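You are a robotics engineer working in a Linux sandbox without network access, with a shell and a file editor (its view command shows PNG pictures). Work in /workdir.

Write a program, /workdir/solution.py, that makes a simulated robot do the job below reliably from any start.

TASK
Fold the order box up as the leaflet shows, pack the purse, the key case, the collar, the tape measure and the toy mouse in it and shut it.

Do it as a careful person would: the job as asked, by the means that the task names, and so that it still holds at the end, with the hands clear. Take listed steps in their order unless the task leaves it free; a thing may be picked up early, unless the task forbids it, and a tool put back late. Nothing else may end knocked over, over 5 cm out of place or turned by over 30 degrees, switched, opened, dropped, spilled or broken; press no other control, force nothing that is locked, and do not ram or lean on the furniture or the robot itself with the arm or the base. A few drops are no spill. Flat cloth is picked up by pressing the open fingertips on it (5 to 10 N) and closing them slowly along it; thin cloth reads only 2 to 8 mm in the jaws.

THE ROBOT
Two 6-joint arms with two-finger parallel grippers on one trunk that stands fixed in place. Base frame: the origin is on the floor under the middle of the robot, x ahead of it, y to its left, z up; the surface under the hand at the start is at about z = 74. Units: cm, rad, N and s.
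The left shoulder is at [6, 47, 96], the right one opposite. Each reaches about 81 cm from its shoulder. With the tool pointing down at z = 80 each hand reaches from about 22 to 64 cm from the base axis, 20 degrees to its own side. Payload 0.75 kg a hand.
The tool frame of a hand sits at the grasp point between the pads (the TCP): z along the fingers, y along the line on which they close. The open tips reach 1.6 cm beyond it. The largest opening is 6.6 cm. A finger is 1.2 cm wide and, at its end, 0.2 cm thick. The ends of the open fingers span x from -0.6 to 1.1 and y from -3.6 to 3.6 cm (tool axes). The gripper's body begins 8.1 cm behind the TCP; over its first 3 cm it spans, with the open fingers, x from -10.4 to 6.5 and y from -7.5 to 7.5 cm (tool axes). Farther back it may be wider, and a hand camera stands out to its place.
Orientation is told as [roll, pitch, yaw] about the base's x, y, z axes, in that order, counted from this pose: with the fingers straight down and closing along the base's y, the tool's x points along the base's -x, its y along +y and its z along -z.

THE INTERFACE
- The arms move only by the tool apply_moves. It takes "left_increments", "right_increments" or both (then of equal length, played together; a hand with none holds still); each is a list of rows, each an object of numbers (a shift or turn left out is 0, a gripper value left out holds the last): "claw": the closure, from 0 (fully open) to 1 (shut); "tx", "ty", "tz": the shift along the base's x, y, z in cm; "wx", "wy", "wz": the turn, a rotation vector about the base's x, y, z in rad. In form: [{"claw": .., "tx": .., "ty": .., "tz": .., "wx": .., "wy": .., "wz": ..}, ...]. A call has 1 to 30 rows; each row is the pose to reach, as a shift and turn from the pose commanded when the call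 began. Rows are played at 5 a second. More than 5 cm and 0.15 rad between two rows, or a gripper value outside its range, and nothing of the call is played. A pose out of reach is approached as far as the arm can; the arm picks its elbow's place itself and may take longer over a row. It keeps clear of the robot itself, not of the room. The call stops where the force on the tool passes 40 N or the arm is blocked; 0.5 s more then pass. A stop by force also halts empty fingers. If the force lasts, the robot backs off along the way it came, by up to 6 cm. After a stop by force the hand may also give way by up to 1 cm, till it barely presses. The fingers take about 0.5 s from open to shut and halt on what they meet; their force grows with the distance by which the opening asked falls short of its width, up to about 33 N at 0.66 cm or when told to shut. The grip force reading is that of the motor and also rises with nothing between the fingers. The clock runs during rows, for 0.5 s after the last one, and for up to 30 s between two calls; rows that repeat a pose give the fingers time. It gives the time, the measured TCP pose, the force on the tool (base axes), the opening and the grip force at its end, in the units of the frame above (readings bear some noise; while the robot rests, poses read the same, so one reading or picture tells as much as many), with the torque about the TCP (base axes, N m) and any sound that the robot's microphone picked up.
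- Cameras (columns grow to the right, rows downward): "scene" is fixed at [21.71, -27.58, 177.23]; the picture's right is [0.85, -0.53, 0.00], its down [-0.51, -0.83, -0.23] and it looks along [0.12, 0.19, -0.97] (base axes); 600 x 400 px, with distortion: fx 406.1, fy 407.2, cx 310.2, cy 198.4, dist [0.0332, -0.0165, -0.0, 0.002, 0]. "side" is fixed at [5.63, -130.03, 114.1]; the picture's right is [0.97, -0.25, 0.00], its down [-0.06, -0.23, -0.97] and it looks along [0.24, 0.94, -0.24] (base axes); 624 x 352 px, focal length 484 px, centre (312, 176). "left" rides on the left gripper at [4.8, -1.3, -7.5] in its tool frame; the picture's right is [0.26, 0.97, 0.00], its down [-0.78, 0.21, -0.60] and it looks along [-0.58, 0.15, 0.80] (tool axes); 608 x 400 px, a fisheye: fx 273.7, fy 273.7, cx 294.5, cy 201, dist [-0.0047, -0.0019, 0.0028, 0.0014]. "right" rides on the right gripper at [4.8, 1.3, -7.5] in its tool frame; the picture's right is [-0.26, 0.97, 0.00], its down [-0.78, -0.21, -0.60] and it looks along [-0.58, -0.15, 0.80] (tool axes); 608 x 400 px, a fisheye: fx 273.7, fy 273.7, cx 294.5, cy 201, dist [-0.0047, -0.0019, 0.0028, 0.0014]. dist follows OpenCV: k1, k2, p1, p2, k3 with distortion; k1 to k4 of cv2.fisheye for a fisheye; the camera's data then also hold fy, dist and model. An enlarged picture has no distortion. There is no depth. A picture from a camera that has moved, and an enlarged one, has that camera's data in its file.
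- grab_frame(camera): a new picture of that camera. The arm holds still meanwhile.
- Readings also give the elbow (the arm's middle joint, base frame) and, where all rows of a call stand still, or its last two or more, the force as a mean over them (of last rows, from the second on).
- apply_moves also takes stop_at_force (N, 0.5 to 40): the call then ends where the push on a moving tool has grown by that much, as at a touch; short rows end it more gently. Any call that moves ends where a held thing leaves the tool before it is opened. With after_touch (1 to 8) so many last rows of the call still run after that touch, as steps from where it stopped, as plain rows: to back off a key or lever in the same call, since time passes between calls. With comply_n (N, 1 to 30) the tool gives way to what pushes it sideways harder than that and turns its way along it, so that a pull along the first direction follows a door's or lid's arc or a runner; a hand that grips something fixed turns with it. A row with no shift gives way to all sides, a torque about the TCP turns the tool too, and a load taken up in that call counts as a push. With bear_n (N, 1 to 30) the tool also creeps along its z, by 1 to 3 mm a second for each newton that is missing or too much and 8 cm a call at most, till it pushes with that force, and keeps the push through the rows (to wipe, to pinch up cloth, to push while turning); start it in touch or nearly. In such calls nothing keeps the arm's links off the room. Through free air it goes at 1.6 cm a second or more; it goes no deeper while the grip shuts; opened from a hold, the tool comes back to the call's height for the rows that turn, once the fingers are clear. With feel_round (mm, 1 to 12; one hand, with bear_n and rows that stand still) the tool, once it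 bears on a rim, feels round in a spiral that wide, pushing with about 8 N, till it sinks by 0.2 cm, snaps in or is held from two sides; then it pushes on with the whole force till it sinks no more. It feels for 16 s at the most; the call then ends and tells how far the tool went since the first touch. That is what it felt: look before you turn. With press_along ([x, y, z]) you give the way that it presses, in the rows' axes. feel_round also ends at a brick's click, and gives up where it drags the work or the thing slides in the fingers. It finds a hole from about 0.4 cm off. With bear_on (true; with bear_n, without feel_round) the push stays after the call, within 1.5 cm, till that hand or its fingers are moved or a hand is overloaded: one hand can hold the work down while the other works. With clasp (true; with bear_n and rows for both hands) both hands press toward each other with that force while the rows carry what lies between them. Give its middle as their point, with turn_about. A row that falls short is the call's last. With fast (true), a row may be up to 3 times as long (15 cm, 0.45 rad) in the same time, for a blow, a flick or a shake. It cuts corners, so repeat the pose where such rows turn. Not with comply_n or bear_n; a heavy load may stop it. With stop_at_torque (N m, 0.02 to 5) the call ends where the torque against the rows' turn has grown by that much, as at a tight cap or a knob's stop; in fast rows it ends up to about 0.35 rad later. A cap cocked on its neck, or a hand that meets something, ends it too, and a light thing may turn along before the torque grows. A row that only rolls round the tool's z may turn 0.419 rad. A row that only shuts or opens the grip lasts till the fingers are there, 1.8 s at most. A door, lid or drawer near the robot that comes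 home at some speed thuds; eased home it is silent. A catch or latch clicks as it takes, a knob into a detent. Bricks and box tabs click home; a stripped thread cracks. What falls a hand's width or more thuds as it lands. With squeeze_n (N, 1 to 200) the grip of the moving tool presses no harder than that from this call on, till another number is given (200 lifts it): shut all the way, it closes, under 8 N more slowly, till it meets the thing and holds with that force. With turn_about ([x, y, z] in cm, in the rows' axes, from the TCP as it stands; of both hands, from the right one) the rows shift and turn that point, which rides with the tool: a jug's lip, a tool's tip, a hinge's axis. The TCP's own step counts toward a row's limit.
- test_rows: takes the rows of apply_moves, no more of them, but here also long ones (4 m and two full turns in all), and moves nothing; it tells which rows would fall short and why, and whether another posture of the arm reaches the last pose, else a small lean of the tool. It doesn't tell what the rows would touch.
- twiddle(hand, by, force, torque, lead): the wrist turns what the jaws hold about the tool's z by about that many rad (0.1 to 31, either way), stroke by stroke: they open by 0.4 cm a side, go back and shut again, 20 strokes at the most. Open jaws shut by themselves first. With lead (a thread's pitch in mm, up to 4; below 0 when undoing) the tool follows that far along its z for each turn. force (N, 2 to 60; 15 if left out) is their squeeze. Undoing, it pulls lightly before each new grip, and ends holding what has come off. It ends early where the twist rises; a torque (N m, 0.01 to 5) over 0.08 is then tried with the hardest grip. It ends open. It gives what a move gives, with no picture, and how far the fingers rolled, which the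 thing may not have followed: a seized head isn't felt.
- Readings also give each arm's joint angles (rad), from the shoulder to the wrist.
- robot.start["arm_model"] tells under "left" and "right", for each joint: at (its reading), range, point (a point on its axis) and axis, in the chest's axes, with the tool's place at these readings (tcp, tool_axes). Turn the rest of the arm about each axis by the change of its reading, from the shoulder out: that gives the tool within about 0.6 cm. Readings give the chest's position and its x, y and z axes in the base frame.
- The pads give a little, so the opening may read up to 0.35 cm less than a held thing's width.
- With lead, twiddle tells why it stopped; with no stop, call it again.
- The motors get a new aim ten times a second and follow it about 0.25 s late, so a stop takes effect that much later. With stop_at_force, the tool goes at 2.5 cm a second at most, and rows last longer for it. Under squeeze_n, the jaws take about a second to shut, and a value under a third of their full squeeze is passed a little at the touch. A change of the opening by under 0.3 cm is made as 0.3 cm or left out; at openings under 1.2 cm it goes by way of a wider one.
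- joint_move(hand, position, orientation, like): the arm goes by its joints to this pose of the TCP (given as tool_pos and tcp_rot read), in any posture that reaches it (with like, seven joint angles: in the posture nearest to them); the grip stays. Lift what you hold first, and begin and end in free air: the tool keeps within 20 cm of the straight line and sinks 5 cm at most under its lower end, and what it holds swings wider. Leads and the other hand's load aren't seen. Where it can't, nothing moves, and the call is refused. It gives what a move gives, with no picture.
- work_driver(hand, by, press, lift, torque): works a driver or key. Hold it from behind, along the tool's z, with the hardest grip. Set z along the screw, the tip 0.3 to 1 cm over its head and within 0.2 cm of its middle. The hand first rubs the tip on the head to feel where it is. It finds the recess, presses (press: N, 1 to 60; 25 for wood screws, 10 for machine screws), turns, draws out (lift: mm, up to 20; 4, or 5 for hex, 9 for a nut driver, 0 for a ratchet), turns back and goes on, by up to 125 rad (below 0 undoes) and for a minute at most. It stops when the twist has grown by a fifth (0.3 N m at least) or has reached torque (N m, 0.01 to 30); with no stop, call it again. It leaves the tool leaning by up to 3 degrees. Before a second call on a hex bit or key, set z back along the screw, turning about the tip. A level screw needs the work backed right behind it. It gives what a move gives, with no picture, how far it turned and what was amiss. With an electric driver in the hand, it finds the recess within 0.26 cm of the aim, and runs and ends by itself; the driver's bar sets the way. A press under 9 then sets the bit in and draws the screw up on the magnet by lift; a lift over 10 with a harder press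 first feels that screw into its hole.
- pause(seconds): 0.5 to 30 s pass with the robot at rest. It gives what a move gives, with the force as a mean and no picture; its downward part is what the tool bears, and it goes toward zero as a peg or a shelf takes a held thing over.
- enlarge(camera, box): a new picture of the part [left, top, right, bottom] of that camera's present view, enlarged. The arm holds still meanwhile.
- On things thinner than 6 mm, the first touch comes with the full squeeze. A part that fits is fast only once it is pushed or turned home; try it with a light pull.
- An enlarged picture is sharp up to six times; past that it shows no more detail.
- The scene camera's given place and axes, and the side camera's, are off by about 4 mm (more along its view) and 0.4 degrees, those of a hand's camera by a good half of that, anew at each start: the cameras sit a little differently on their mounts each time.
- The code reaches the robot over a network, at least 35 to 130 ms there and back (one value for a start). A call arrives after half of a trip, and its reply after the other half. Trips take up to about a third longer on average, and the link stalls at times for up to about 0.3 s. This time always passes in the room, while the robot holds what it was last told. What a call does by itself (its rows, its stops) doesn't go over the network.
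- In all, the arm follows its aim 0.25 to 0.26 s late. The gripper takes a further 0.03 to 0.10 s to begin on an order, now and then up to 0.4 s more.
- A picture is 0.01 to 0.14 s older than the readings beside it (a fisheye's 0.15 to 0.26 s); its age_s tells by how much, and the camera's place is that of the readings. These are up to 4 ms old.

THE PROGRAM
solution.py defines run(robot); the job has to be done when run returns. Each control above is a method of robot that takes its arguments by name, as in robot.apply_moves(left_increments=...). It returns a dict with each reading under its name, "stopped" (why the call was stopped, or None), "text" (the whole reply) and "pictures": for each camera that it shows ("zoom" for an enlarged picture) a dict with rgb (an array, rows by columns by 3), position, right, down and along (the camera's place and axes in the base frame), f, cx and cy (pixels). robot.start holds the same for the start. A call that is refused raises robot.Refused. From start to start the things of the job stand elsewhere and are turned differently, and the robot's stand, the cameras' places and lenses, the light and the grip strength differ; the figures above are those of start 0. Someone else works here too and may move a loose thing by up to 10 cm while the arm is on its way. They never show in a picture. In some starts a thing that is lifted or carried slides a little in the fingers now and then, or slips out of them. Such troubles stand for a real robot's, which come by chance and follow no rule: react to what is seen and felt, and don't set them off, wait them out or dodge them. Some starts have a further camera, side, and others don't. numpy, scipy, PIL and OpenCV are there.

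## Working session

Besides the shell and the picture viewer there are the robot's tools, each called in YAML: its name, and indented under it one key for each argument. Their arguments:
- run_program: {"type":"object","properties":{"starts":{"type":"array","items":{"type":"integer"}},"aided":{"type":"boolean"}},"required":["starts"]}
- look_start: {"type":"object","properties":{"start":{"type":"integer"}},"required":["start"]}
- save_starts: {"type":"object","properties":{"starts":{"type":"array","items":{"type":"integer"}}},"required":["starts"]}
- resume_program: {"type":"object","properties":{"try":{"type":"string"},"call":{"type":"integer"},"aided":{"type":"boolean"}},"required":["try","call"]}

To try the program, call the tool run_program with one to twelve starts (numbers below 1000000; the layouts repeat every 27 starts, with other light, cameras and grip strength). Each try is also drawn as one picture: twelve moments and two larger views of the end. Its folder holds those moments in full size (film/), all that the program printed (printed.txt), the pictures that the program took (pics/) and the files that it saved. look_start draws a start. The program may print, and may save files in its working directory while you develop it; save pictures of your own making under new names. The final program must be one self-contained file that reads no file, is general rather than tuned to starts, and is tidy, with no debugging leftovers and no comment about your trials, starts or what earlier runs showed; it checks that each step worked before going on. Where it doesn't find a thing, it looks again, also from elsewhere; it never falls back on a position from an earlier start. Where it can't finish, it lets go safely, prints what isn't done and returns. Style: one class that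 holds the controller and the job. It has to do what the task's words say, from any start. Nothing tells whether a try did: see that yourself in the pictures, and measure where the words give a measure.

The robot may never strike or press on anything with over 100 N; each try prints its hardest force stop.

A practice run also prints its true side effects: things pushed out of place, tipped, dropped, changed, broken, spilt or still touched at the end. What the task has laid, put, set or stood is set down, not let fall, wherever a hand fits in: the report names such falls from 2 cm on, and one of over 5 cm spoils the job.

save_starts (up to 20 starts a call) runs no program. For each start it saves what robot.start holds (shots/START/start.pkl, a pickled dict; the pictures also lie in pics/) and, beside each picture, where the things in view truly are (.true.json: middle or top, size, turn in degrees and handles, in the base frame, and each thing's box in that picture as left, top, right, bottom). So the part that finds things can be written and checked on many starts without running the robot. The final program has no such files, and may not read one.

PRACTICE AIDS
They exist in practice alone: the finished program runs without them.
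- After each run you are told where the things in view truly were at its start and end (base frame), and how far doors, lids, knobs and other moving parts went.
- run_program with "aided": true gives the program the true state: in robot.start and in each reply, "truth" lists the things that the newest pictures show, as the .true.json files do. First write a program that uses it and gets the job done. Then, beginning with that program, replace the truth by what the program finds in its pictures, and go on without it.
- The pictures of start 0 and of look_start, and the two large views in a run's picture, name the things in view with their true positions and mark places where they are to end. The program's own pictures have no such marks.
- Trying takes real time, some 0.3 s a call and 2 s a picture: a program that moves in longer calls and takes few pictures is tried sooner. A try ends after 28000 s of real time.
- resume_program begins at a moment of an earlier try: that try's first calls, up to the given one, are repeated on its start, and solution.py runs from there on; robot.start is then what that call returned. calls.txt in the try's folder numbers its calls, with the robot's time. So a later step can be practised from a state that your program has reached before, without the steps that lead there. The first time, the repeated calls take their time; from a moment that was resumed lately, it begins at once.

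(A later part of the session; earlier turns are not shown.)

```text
truly, at the start (base frame, cm): order box middle [40.3, -15.5, 74.1], turned -176.0 degrees; purse middle [61.7, 9.2, 74.9], turned 176.0 degrees; order box inside top [40.3, -15.6, 74.2], turned -176.0 degrees; key case middle [37.3, 10.4, 74.9], turned -8.0 degrees; collar middle [24.5, 4.7, 74.8], turned -133.0 degrees; tape measure middle [51.9, 10.2, 74.8], turned 99.0 degrees; toy mouse middle [60.1, -6.5, 74.9], turned -5.0 degrees; order box front wall middle [39.6, -4.4, 74.1], turned to -0.0 degrees (shut 90.0, open 0.0); order box right side middle [28.5, -16.3, 74.1], turned to 0.0 degrees (shut 90.0, open 0.0); order box wall top middle [39.4, -1.4, 74.1], turned to -0.0 degrees (shut 90.0, open 0.0); order box left side middle [52.1, -14.7, 74.1], turned to 0.0 degrees (shut 90.0, open 0.0); order box back wall middle [41.1, -26.7, 74.1], turned to -0.0 degrees (shut 90.0, open 0.0); order box right front ear middle [27.8, -5.2, 74.1], turned to -0.0 degrees (shut 90.0, open 0.0); brass paw type middle [33.8, 20.0, 75.1], turned -90.0 degrees; order box inner wall middle [39.2, 1.4, 74.1], turned to -0.0 degrees (shut 90.0, open 0.0); order box left front ear middle [51.3, -3.6, 74.1], turned to -0.0 degrees (shut 90.0, open 0.0)
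truly, at the end (base frame, cm): order box middle [40.3, -15.5, 74.1], turned -176.0 degrees; purse middle [47.1, 25.1, 74.9], turned -173.0 degrees; order box inside top [40.3, -15.6, 74.2], turned -176.0 degrees; key case middle [55.2, 25.0, 74.9], turned -11.0 degrees; collar middle [39.7, 39.3, 74.8], turned -138.0 degrees; tape measure middle [40.3, 26.6, 74.8], turned 106.0 degrees; toy mouse middle [63.6, 0.0, 74.9], turned -40.0 degrees; end stop middle [33.8, 43.2, 74.7], turned -90.0 degrees; thumb nut middle [33.8, 34.0, 74.8], turned -90.0 degrees; order box right lid wing middle [30.9, -38.5, 74.1], turned to 0.0 degrees (shut 90.0, open 0.0); oil bottle middle [27.3, -73.3, 77.9], turned -90.0 degrees; order box lid flap middle [42.5, -47.8, 74.1], turned to 0.0 degrees (shut 90.0, open 0.0); brass h type middle [33.8, 25.5, 75.1], turned -90.0 degrees; type holder middle [47.8, 39.5, 76.0], turned -90.0 degrees; order box lid middle [41.8, -37.4, 74.1], turned to 0.0 degrees (shut 90.0, open 0.0); order box right back ear middle [29.3, -27.4, 74.1], turned to 0.0 degrees (shut 90.0, open 0.0)
truly, parts that move: order box front wall turns from 90 (shut) to 0 (open) degrees: -0 at the start, -0 to -0 on the way, -0 at the end; order box right side turns from 90 (shut) to 0 (open) degrees: 0 at the start, 0 to 0 on the way, 0 at the end; order box wall top turns from 90 (shut) to 0 (open) degrees: -0 at the start, -0 to -0 on the way, -0 at the end; order box left side turns from 90 (shut) to 0 (open) degrees: 0 at the start, 0 to 0 on the way, 0 at the end; order box back wall turns from 90 (shut) to 0 (open) degrees: -0 at the start, -0 to -0 on the way, -0 at the end; order box right front ear turns from 90 (shut) to 0 (open) degrees: -0 at the start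, -0 to -0 on the way, -0 at the end; order box inner wall turns from 90 (shut) to 0 (open) degrees: -0 at the start, -0 to -0 on the way, -0 at the end; order box left front ear turns from 90 (shut) to 0 (open) degrees: -0 at the start, -0 to -0 on the way, -0 at the end

start 21: the program ran to its end; ended at 1290 s after 536 calls; force stops 0; side effects: none; picture: runs/081_start21/film.png
truly, at the start (base frame, cm): order box middle [43.3, -11.5, 74.1], turned 166.0 degrees; purse middle [48.7, 18.1, 74.9], turned 61.0 degrees; order box inside top [43.3, -11.7, 74.2], turned 166.0 degrees; key case middle [38.7, 12.2, 74.9], turned 180.0 degrees; collar middle [31.6, 18.6, 74.8], turned 93.0 degrees; tape measure middle [57.2, 22.8, 74.8], turned 12.0 degrees; toy mouse middle [61.9, 15.2, 74.9], turned -55.0 degrees; brass paw type middle [33.8, 30.0, 75.1], turned -90.0 degrees; brass e type middle [41.8, 30.0, 75.1], turned -90.0 degrees; brass s type middle [49.8, 30.0, 75.1], turned -90.0 degrees; brass h type middle [33.8, 35.5, 75.1], turned -90.0 degrees; order box inner wall middle [47.3, 5.0, 74.1], turned to -0.0 degrees (shut 90.0, open 0.0); order box right front ear middle [34.5, 2.1, 74.1], turned to -0.0 degrees (shut 90.0, open 0.0); order box wall top middle [46.6, 2.2, 74.1], turned to -0.0 degrees (shut 90.0, open 0.0); order box front wall middle [45.9, -0.7, 74.1], turned to -0.0 degrees (shut 90.0, open 0.0); order box right side middle [31.8, -8.7, 74.1], turned to 0.0 degrees (shut 90.0, open 0.0)
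truly, at the end (base frame, cm): order box middle [39.2, 7.9, 74.1], turned -178.0 degrees; purse middle [33.8, 4.7, 75.1], turned 2.0 degrees; order box inside top [39.2, 7.7, 74.2], turned -178.0 degrees; key case middle [43.3, 4.9, 75.1], turned -178.0 degrees; collar middle [34.0, 10.7, 75.0], turned 35.0 degrees; tape measure middle [43.0, 11.2, 75.0], turned 0.0 degrees; toy mouse middle [38.6, 8.0, 75.1], turned -61.0 degrees; oil bottle middle [27.3, -63.3, 77.9], turned -90.0 degrees; thumb nut middle [33.8, 44.0, 74.8], turned -90.0 degrees; end stop middle [33.8, 53.2, 74.7], turned -90.0 degrees; brass h type middle [33.8, 35.5, 75.1], turned -90.0 degrees; brass paw type middle [33.8, 30.0, 75.1], turned -90.0 degrees; dubbin tin middle [27.3, -70.5, 75.4], turned -90.0 degrees; brass e type middle [41.8, 30.0, 75.1], turned -90.0 degrees; type holder middle [47.8, 49.5, 76.0], turned -90.0 degrees; brass s type middle [49.8, 30.0, 75.1], turned -90.0 degrees
truly, parts that move: order box inner wall turns from 90 (shut) to 0 (open) degrees: -0 at the start, -0.2 to 106.7 on the way, 92 at the end; order box right front ear turns from 90 (shut) to 0 (open) degrees: -0 at the start, -27 to 156.6 on the way, 89.6 at the end; order box wall top turns from 90 (shut) to 0 (open) degrees: -0 at the start, -0.3 to 99.5 on the way, 87.2 at the end; order box front wall turns from 90 (shut) to 0 (open) degrees: -0 at the start, -0.1 to 90.6 on the way, 89.5 at the end; order box right side turns from 90 (shut) to 0 (open) degrees: 0 at the start, 0 to 148.7 on the way, 89.5 at the end; order box lid flap turns from 90 (shut) to 0 (open) degrees: 0 at the start, 0 to 135.6 on the way, 77.4 at the end; order box right lid wing turns from 90 (shut) to 0 (open) degrees: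 0 at the start, 0 to 159.3 on the way, 93.7 at the end; order box left front ear turns from 90 (shut) to 0 (open) degrees: -0 at the start, -24.7 to 153.9 on the way, 89.6 at the end
```

```bash
cd /workdir; for d in runs/081_*; do echo "$d: $(grep -c TROUBLE $d/log.txt) troubles; $(tail -1 $d/log.txt | cut -c1-120)"; done
```

```text
runs/081_start0: 0 troubles; FAILED close the lid does not shut
runs/081_start11: 0 troubles; FAILED close the lid does not shut
runs/081_start15: 0 troubles; FAILED close the lid does not shut
runs/081_start16: 1 troubles; FAILED close the lid does not shut
runs/081_start19: 8 troubles; FAILED clear_room the toy mouse is not out of the way
runs/081_start2: 1 troubles; FAILED close the lid does not shut
runs/081_start21: 0 troubles; FAILED close the lid does not shut
runs/081_start24: 1 troubles; FAILED close the lid does not shut
runs/081_start25: 1 troubles; FAILED start_creases the near wing does not fold
runs/081_start3: 6 troubles; FAILED close the lid does not shut
runs/081_start4: 8 troubles; FAILED pack the purse is not in the box
runs/081_start8: 0 troubles; FAILED start_creases the near wing does not fold
```

```bash
cd /workdir; ls; ls src dev; wc -l src/*; cat src/00_head.py
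```

```text
__pycache__
dev
k.pkl
pics
runs
shots
solution.py
src
start0
dev:
blank.png
col.py
devbase.py
dry.py
dry2.py
e1.py
e2.py
e3.py
e4.py
e5.py
e6.py
e7.py
e8.py
fit0.py
fit1.py
fit2.py
kin.py
kin2.py
kinc.py
lay.py
lib.py
lib0.py
lib1.py
m0.png
m1.png
m2.png
mk.sh
mont.py
set74.py
src_074
util.py
v.png
x1.py
x2.py
x3.py
x4.py
x5.py
x6.py
x7.py
x8.py

src:
00_head.py
10_arms.py
20_sight.py
25_goods.py
30_fold.py
40_job.py
  194 src/00_head.py
  248 src/10_arms.py
  273 src/20_sight.py
  213 src/25_goods.py
  299 src/30_fold.py
  143 src/40_job.py
 1370 total
"""Folds the order box, packs the five goods in it and shuts it.

Units are cm, rad and s.  The box frame (u, v, z) has its origin under the middle of the base
panel, u across the box, v toward the front wall and z up from the table.
"""
import itertools
import re
from types import SimpleNamespace

import cv2
import numpy as np
from scipy import ndimage
from scipy.optimize import least_squares
from scipy.spatial.transform import Rotation

HANDS = ('left', 'right')
UP = np.array([0., 0., 1.])
HOME = np.diag([-1., 1., -1.])      # tool axes at roll = pitch = yaw = 0
JOINTS = [0, 1, 3, 4, 5, 6]         # the third reading belongs to no joint
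ROW = ('tx', 'ty', 'tz', 'wx', 'wy', 'wz')
OPEN = 6.6
TIP = np.array([0.25, 0., 1.6])     # middle between the fingertips, in tool axes
CARD = 0.15
FREE = np.zeros(3)                  # no push
STIFFNESS = np.array([150, 290, 450, 95, 95, 20.]) * 100    # of the joints, N cm per rad

# Points on the outside of the shut fingers and of the gripper's body, in tool axes.
FINGERS = np.array([(.25 + side * (.6 + .36 * min(back, 6.5)), finger * (.01 + out * (.2 + .36 * min(back, 6.5))), 1.6 - back)
                    for back in (0, .8, 1.6, 2.4, 3.5, 5, 6.5, 8) for side in (-1, 0, 1) for finger in (-1, 1)
                    for out in (0, 1)])
BODY = np.array([*itertools.product((-2.5, 2.5), (-7.5, -4, 0, 4, 7.5), (-8.1, -11)),
                 *itertools.product((-10.4, -6), (-3, 0, 3), (-9.5, -15)),
                 *itertools.product((4.5, 6.5), (-3, 0, 3), (-7.5, -11))])
CLEAR_X, CLEAR_Y = 64., 17.5        # the folding keeps to the near side and to the right of these

# The panels of the blank: what each hangs on, the way it lies from its crease, and its outline, which
# begins on that crease.  Those on the far side (u > 0) are mirrored to the near side.
PANELS = {
    'base': (None, (0, 0), ((9.1, 8.45), (9.1, -8.45))),
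    'front wall': ('base', (0, 1), ((9., 8.45), (9., 13.8))),
    'wall top': ('front wall', (0, 1), ((8.9, 13.8), (8.9, 14.3))),
    'inner wall': ('wall top', (0, 1), ((8.9, 14.3), (8.58, 19.69), (6.9, 19.69), (6.6, 19.89), (3.6, 19.89), (3.3, 19.69))),
    'back wall': ('base', (0, -1), ((9., -8.45), (9., -14.))),
    'lid': ('back wall', (0, -1), ((8.8, -14.), (8.8, -30.1))),
    'flap': ('lid', (0, -1), ((8.3, -30.1), (7.1, -34.7))),
    'far wall': ('base', (1, 0), ((9.1, 8.25), (14.53, 8.25), (14.53, -8.2), (9.1, -8.2))),
    'far front ear': ('far wall', (0, 1), ((9.3, 8.25), (9.3, 14.29), (13.38, 14.29), (14.39, 12.25), (14.39, 8.25))),
    'far back ear': ('far wall', (0, -1), ((14.38, -8.2), (14.38, -12.08), (13.35, -14.09), (9.3, -14.09), (9.3, -8.2))),
    'far wing': ('lid', (1, 0), ((8.8, -14.3), (9.75, -14.58), (10.57, -15.1), (11.58, -16.18), (12.55, -17.67),
                                 (13.46, -19.5), (13.45, -27.73), (8.8, -29.59))),
}
for _name, (_parent, _way, _outline) in list(PANELS.items()):
    _mirrored = tuple((-u, v) for u, v in _outline)
    if _name.startswith('far'):
        PANELS[_name.replace('far', 'near')] = (_parent.replace('far', 'near'), (-_way[0], _way[1]), _mirrored)
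    else:
        PANELS[_name] = (_parent, _way, _outline + _mirrored[::-1])

# Colours are log(red / green) and log(blue / green) against the white card.
WOOD, MAT = np.array([.165, -.27]), np.array([.3, -.04])
# The goods in the order of packing: size, roundness of the corners, colour and its spread, range of
# brightness, and their place in the box.
GOODS = {name: SimpleNamespace(size=size, corner=corner, colour=colour, spread=spread, light=light, slot=slot)
         for name, size, corner, colour, spread, light, slot in (
             ('toy mouse', (4.3, 2.5), 1.25, (.04, -.035), .14, (.25, .8), (0, 0)),
             ('key case', (5.6, 3.), .7, (-.44, -.29), .36, (.15, .9), (4.6, -3.4)),
             ('purse', (5., 4.2), .7, (-.33, .39), .4, (.15, .9), (-4.6, -3.2)),
             ('tape measure', (4.1, 4.1), 2.05, (.24, -1.05), .45, (.45, 1.3), (4.3, 3.)),
             ('collar', (4., 4.), 2., (.56, -.03), .26, (.1, .6), (-4.3, 3.)))}

# An arm's errors: zero, play and sag of each joint, then shift and turn of its camera's mount.
ERROR_MEAN = np.r_[np.zeros(12), np.radians([0, .2, .5, 0, 0, 0]), np.zeros(6)]
ERROR_SPREAD = np.r_[np.radians([1, 1, 1, 2.5, 1.5, 2.5]), np.radians([.08, .08, .08, .15, .1, .25]),
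                     np.radians([.01, .6, 1, 1, 1, .01]), [.15] * 3, [.004] * 3]


def spacing():
    """Weights on the panels' corners for points every half centimetre round them and just beyond; and their counts."""
    outlines = [np.array(outline) for _, _, outline in PANELS.values()]
    corners, weights, counts = iter(np.eye(sum(map(len, outlines)))), [], []
    for outline in outlines:
        own, before = [next(corners) for _ in outline], len(weights)
        for k in range(len(outline)):
            count = int(2 * np.linalg.norm(outline[k] - outline[k - 1])) + 1
            weights += [[own[k - 1] + (own[k] - own[k - 1]) * (step + more) / count for more in (.5, .6)] for step in range(count)]
        counts.append(len(weights) - before)
    return *np.moveaxis(weights, 1, 0), counts


BETWEEN = spacing()


class Trouble(Exception):
    """A step did not work out."""


def unit(v):
    return np.asarray(v, float) / np.linalg.norm(v)


def turn(rotvec):
    return cv2.Rodrigues(np.asarray(rotvec, float))[0]


def rotvec(matrix):
    return Rotation.from_matrix(matrix).as_rotvec()


def axes(fingers, closing):
    """Tool axes with the fingers along one direction, closing as nearly as can be along another."""
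    z = unit(fingers)
    y = unit(closing - z * (z @ closing))
    return np.c_[np.cross(y, z), y, z]


def heading(degrees):
    return np.array([np.cos(np.radians(degrees)), np.sin(np.radians(degrees)), 0.])


def project(cam, points):
    x, y, z = np.moveaxis((points - cam.position) @ cam.axes, -1, 0)
    k = cam.dist
    if cam.model == 'fisheye':
        r = np.hypot(x, y) + 1e-12
        t = np.minimum(np.arctan2(r, z), 1.5)
        gain = t * (1 + k[0] * t ** 2 + k[1] * t ** 4 + k[2] * t ** 6 + k[3] * t ** 8) / r
        x, y = x * gain, y * gain
    else:
        x, y = x / np.maximum(z, 1e-3), y / np.maximum(z, 1e-3)
        if k is not None:
            r = np.minimum(x * x + y * y, 2)
            gain = 1 + k[0] * r + k[1] * r ** 2 + k[4] * r ** 3
            x, y = (x * gain + 2 * k[2] * x * y + k[3] * (r + 2 * x * x),
                    y * gain + 2 * k[3] * x * y + k[2] * (r + 2 * y * y))
    return np.stack([cam.cx + cam.fx * x, cam.cy + cam.fy * y], -1)


def nudged(cam, change):
    """The camera shifted by change[:3] and turned by change[3:]."""
    return SimpleNamespace(**{**vars(cam), 'position': cam.position + change[:3],
                              'axes': turn(change[3:]) @ cam.axes})


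def plan(scale, low=(10, -75), high=(85, 55)):
    """A grid of points on the table's plan, so many to the centimetre; rows run along x."""
    return np.stack(np.meshgrid(*(np.arange(a, b, 1 / scale) for a, b in zip(low, high)), indexing='ij'), -1)


def contrast(tint, light, size):
    """How much each point differs from what lies so many points round it."""
    shade = np.clip(128 + 100 * np.dstack([tint, .3 * np.log(light)]), 0, 255).astype(np.uint8)
    return np.linalg.norm(shade.astype(float) - cv2.medianBlur(shade, size), axis=-1) / 100


def sample(image, pixels):
    """The picture's colours at these places; black beyond its border."""
    return np.stack([ndimage.map_coordinates(image[..., k], [pixels[..., 1], pixels[..., 0]], order=1)
                     for k in range(3)], -1)


class BoxJob:
    """The controller of the two arms and the job that they do."""

    def __init__(self, robot):
        self.robot = robot
        self.table = 74.
        self.box = np.array([40., 0, 0])        # x, y and yaw of the base panel
        self.folds = dict.fromkeys(PANELS, 0.)      # degrees by which each panel is turned up
        self.scene_error = np.zeros(6)
        self.scene = self.camera(robot.start['pictures']['scene'])
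        self.views = []                 # pictures of the flat blank, for the calibration
        self.places = []                # where the blank lay in them
        self.white = {}                 # the card's colour in each camera
        self.heights = None             # of what stands about, over the plan of the table
        self.mat = None                 # where that plan shows the mat
        self.standing = False           # whether the box's walls are up
        self.goods = {}                 # x, y and yaw of each
        self.holder = None              # the hand that presses the box on the table
        self.carrying = False
        self.clicks = 0                 # heard so far
        self.leaflet = 99.              # x of the foot of the leaflet behind the work
        self.arms = {}
        for hand in HANDS:
            model = robot.start['arm_model'][hand]
            chest = np.array(robot.start['chest position'], float)
            axis = np.array(model['axis'], float)[JOINTS]
            self.arms[hand] = SimpleNamespace(
                at=np.array(model['at'])[JOINTS], limits=np.array(model['range'])[JOINTS],
                point=np.array(model['point'])[JOINTS] + chest, axis=axis / np.linalg.norm(axis, axis=1)[:, None],
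                tcp=np.array(model['tcp']) + chest,
                tool=Rotation.from_matrix(np.array(model['tool_axes']).T).as_matrix(),
                error=ERROR_MEAN.copy(), way=np.ones(6), opening=OPEN, lost=True, parked=False)
        self.take(robot.start)
```

```bash
cd /workdir; cat src/10_arms.py
```

```text
    # ---------------------------------------------------------------- arms

    def take(self, reply):
        self.reply = reply
        self.clicks += sum(line.count('click') for line in reply['text'].splitlines() if line.startswith('heard'))
        for hand, arm in self.arms.items():
            arm.read = np.array(reply[hand + '_joint angles'])[JOINTS]

    def forward(self, arm, q):
        """TCP, tool axes, Jacobian and the weight on each joint, at joint angles q."""
        rot, shift, points, ways = np.eye(3), np.zeros(3), [], []
        for point, axis, angle in zip(arm.point, arm.axis, q - arm.at):
            points.append(rot @ point + shift)
            ways.append(rot @ axis)
            step = turn(ways[-1] * angle)
            rot, shift = step @ rot, step @ (shift - points[-1]) + points[-1]
        tcp, points, ways = rot @ arm.tcp + shift, np.array(points), np.array(ways)
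        weight = np.zeros(6)
        for mass, centre, carriers in ((.35, points[2], 2), (.65, points[4], 3), (.25, tcp, 5)):
            weight[:carriers] -= mass * np.cross(ways, centre - points)[:carriers, 2] / 100
        return SimpleNamespace(tcp=tcp, tool=rot @ arm.tool, points=points, weight=weight,
                               jacobian=np.vstack([np.cross(ways, tcp - points).T, ways.T]))

    def inverse(self, arm, tcp, tool, q):
        """Joint angles near q for this pose, or None."""
        q, scale = np.array(q, float), np.array([1, 1, 1, 30, 30, 30.])
        for _ in range(50):
            now = self.forward(arm, q)
            miss = np.r_[tcp - now.tcp, rotvec(tool @ now.tool.T)] * scale
            if np.abs(miss).max() < 2e-3:
                break
            jac = now.jacobian * scale[:, None]
            step = np.linalg.solve(jac.T @ jac + .3 * np.eye(6), jac.T @ miss)
            q += step * min(1, .3 / np.abs(step).max())
        inside = (q > arm.limits[:, 0] + .03).all() and (q < arm.limits[:, 1] - .03).all()
        return q if inside and np.abs(miss).max() < .05 and q[2] > .3 else None

    def posture(self, hand, tcp, tool):
        """The joint angles, with the elbow up and the forearm unrolled, for a pose; or None."""
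        arm = self.arms[hand]
        was, out = arm.point[4] - arm.point[1], tcp - np.linalg.norm(arm.tcp - arm.point[4]) * tool[:, 2] - arm.point[1]
        if np.linalg.norm(out) > np.linalg.norm(arm.point[[1, 4]] - arm.point[2], axis=1).sum() + 1:
            return None
        waist = arm.at[0] + arm.axis[0, 2] * np.arctan2(np.cross(was, out)[2], was[:2] @ out[:2])
        q = np.array([waist, .4, 1.4, 0, 1.2, 0])
        pose = self.forward(arm, q)
        q[5] = np.clip(rotvec(tool @ pose.tool.T) @ pose.jacobian[3:, 5], -2.9, 2.9)
        q = self.inverse(arm, tcp, tool, q)
        return q if q is not None and abs(q[3]) < 1.75 and q[4] > .15 else None

    @staticmethod
    def deviation(error, way, weight):
        """How far the joints truly stand from their readings."""
        return error[:6] + error[6:12] * way + error[12:18] * weight

    @staticmethod
    def lag(way, weight):
        """How far the joints' readings come to rest from their aim, by friction and weight."""
        forth = np.array([-3, -4 + 16 * weight[1], -2, -4, -4, -3])
        back = np.array([3, 5 + 75 * weight[1], 14, 4, 4, 3])
        return np.where(way > 0, forth, back) / 1000

    def angles(self, hand):
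        arm = self.arms[hand]
        return arm.read + self.deviation(arm.error, arm.way, self.forward(arm, arm.read).weight)

    def tip(self, hand, finger=0):
        """Where a fingertip (finger = 1 or -1, on the tool's y) or the middle between them is."""
        now = self.forward(self.arms[hand], self.angles(hand))
        return now.tcp + now.tool @ (TIP + [0, finger * self.arms[hand].opening / 2, 0])

    def aim(self, hand, finger=0):
        """Where it has been sent."""
        arm = self.arms[hand]
        return arm.goal[0] + arm.goal[1] @ (TIP + [0, finger * arm.opening / 2, 0])

    def synchronise(self, hand, rise=1.):
        """Rises a little by a move to an absolute pose, so that the commanded pose is known."""
        arm = self.arms[hand]
        now = self.forward(arm, arm.read)
        place = now.tcp + rise * UP
        self.take(self.robot.joint_move(hand=hand, position=place.tolist(),
                                        orientation=Rotation.from_matrix(now.tool @ HOME).as_euler('xyz').tolist()))
        arm.command = self.inverse(arm, place, now.tool, arm.read)
        if arm.command is None:
            arm.command = arm.read.copy()
        arm.origin, arm.lost = (place, now.tool), False
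        self.settle(hand)

    def settle(self, hand):
        """Takes the hand's present pose for its goal."""
        arm = self.arms[hand]
        arm.last = self.angles(hand)
        now = self.forward(arm, arm.last)
        arm.goal, arm.push = (now.tcp, now.tool), FREE

    def line(self, hand, stops, finger=0, step=1.5):
        """Poses along straight lines through stops of (fingertip, tool axes, opening, push); None keeps one."""
        arm = self.arms[hand]
        was, poses = (self.aim(hand, finger), arm.goal[1], arm.opening, arm.push), []
        for stop in stops:
            stop = (*stop, None, None, None) if isinstance(stop, tuple) else (stop, None, None, None)
            to = tuple(old if new is None else new for old, new in zip(was, stop))
            swing = rotvec(to[1] @ was[1].T)
            count = int(max(np.linalg.norm(to[0] - was[0]) / step, np.linalg.norm(swing) / .08,
                            abs(to[2] - was[2]) / (2 * step), np.linalg.norm(to[3] - was[3]) / 6)) + 1
            for share in np.arange(1, count + 1) / count:
                point, opening, push = (was[k] + (to[k] - was[k]) * share for k in (0, 2, 3))
                tool = turn(swing * share) @ was[1]
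                lever = tool @ (TIP + [0, finger * opening / 2, 0])
                poses.append((point - lever, tool, opening, np.r_[push, np.cross(lever, push)]))
            was = to
        return poses

    def commands(self, hand, poses):
        """The joint aims that bring the hand truly along these poses, with their pushes."""
        arm = self.arms[hand]
        q, last, way, plan = self.angles(hand), arm.last, arm.way, []
        for tcp, tool, opening, wrench in poses:
            q = self.inverse(arm, tcp, tool, q)
            if q is None:
                raise Trouble(f'the {hand} hand does not reach {tcp.round(1)}')
            pose = self.forward(arm, q)
            strain = pose.jacobian.T @ wrench / STIFFNESS
            moving = np.abs(q + .3 * strain - last) > .0015
            new_way = np.where(moving, np.sign(q + .3 * strain - last), way)
            friction = [self.deviation(arm.error, w, pose.weight) + self.lag(w, pose.weight) for w in (way, new_way)]
            if not plan and (new_way != way)[1:3].any():     # take up the friction before setting off
                plan.append((arm.command + friction[0] - friction[1], arm.opening))
            way, last = new_way, np.where(moving, q + .3 * strain, last)
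            plan.append((q + strain - friction[1], opening))
        return plan, way, last

    def play(self, paths, rest=0, **options):
        """Moves the hands together along their poses and rests there for so many rows."""
        plans = {}
        for hand, poses in paths.items():
            arm = self.arms[hand]
            plans[hand], arm.way, arm.last = self.commands(hand, poses)
            arm.goal, arm.push, arm.parked = poses[-1][:2], poses[-1][3][:3], False
        count, first, slips = max(map(len, plans.values())) + rest, 0, 0
        while first < count:
            standing = {hand: [(arm.command, None)] for hand, arm in self.arms.items()}
            rows = {hand: self.rows(hand, [plan[min(k, len(plan) - 1)] for k in range(first, min(first + 30, count))])
                    for hand, plan in plans.items()}
            stop = self.send(rows, **options)
            if not stop:
                first += 30
                continue
            # Card that touches both fingers passes for a held thing, and the robot stops when it lets go.
            slip, slips = re.search(r'row (\d+).*held thing left', stop), slips + 1
            if not slip or self.carrying or slips > 6:
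                for hand in HANDS:
                    self.settle(hand)
                raise Trouble(f'a move was stopped: {stop}')
            first, plans = first + int(slip[1]) - 1, {**standing, **plans}

    def rows(self, hand, plan):
        """The rows of one call for these joint aims and openings."""
        arm, rows = self.arms[hand], []
        for arm.command, opening in plan:
            pose = self.forward(arm, arm.command)
            row = np.r_[pose.tcp - arm.origin[0], rotvec(pose.tool @ arm.origin[1].T)]
            rows.append(dict(zip(ROW, row.round(6).tolist())))
            if opening not in (None, arm.opening):
                rows[-1]['claw'], arm.opening = float(np.clip(1 - opening / OPEN, 0, 1)), opening
        arm.origin = pose.tcp, pose.tool
        return rows

    def send(self, rows, **options):
        """Plays rows; if they fail, it tells why, and both hands' aims are then where they stand."""
        try:
            self.take(self.robot.apply_moves(**{hand + '_increments': rows[hand] for hand in rows}, **options))
            stop = self.reply['stopped'] or ('out of reach' if 'out of reach' in self.reply['text'] else None)
        except self.robot.Refused as refusal:
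            stop = str(refusal)
        if stop:
            for hand, arm in self.arms.items():
                pose = self.forward(arm, arm.read)
                arm.command, arm.origin, arm.lost = arm.read.copy(), (pose.tcp, pose.tool), True
                arm.opening = self.width(hand)
        return stop

    def width(self, hand):
        return float(np.clip(self.reply[hand + '_grip_width'], 0, OPEN))

    def move(self, hand, *stops, finger=0, step=1.5, rest=0, **options):
        self.play({hand: self.line(hand, stops, finger, step)}, rest, **options)

    def flight(self, hand, point, tool, opening=None, finger=0, step=4.):
        """Poses of a flight through free air: the wrist unwinds, and the hand sinks no lower than a straight line."""
        arm = self.arms[hand]
        if arm.lost:
            self.synchronise(hand)
        opening = arm.opening if opening is None else opening
        tcp = point - tool @ (TIP + [0, finger * opening / 2, 0])
        start, end = self.angles(hand), self.posture(hand, tcp, tool)
        if end is None:
            raise Trouble(f'the {hand} hand does not reach {tcp.round(1)}')
        begin = self.forward(arm, start).tcp
        speeds = [self.forward(arm, start + (end - start) * share).jacobian @ (end - start) for share in (0, .5, 1)]
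        count = int(max(max(np.linalg.norm(s[:3]) / step, np.linalg.norm(s[3:]) / .125) for s in speeds)) + 2
        poses = []
        for share in np.arange(1, count + 1) / count:
            pose = self.forward(arm, start + (end - start) * share)
            floor = begin[2] + (tcp[2] - begin[2]) * share
            poses.append((pose.tcp + max(0, floor - pose.tcp[2]) * UP, pose.tool,
                          arm.opening + (opening - arm.opening) * share, np.zeros(6)))
        return poses

    def fly(self, hand, point, tool, opening=None, finger=0, rest=0):
        self.play({hand: self.flight(hand, point, tool, opening, finger)}, rest)

    def grip(self, hand, opening, newtons, rows=1):
        """Closes the fingers toward an opening, no harder than that; gives the opening they come to."""
        self.send({hand: [{'claw': 1 - opening / OPEN}] * rows}, squeeze_n=newtons)
        self.arms[hand].opening = self.width(hand)
        return self.arms[hand].opening

    def wait(self, seconds):
        self.take(self.robot.pause(seconds=seconds))

    def park(self, *hands):
        """Draws the hands back and takes them out of the scene camera's view of the work."""
        hands, low = [hand for hand in hands if not self.arms[hand].parked], {}
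        for hand in hands:
            fingers, height = self.arms[hand].goal[1][:, 2], self.aim(hand)[2] - self.table
            if height < 8:
                low[hand] = self.line(hand, [(self.aim(hand) + .6 * UP, None, None, FREE),
                                             self.aim(hand) + (9 - height) * fingers / min(fingers[2], -.7)], step=2.5)
        if low:
            self.play(low)
        if hands:
            self.play({hand: self.flight(hand, np.array([26, 46 if hand == 'left' else -52, self.table + 27]), HOME)
                       for hand in hands}, rest=1)
        for hand in hands:
            self.arms[hand].parked = True
            self.holder = None if hand == self.holder else self.holder

    def let_go(self):
        """Opens the fingers and parks the hands."""
        self.carrying = False
        for hand in HANDS:
            if not self.arms[hand].parked:
                self.grip(hand, min(OPEN, self.width(hand) + 1), 200)
                self.settle(hand)
        self.park(*HANDS)
```

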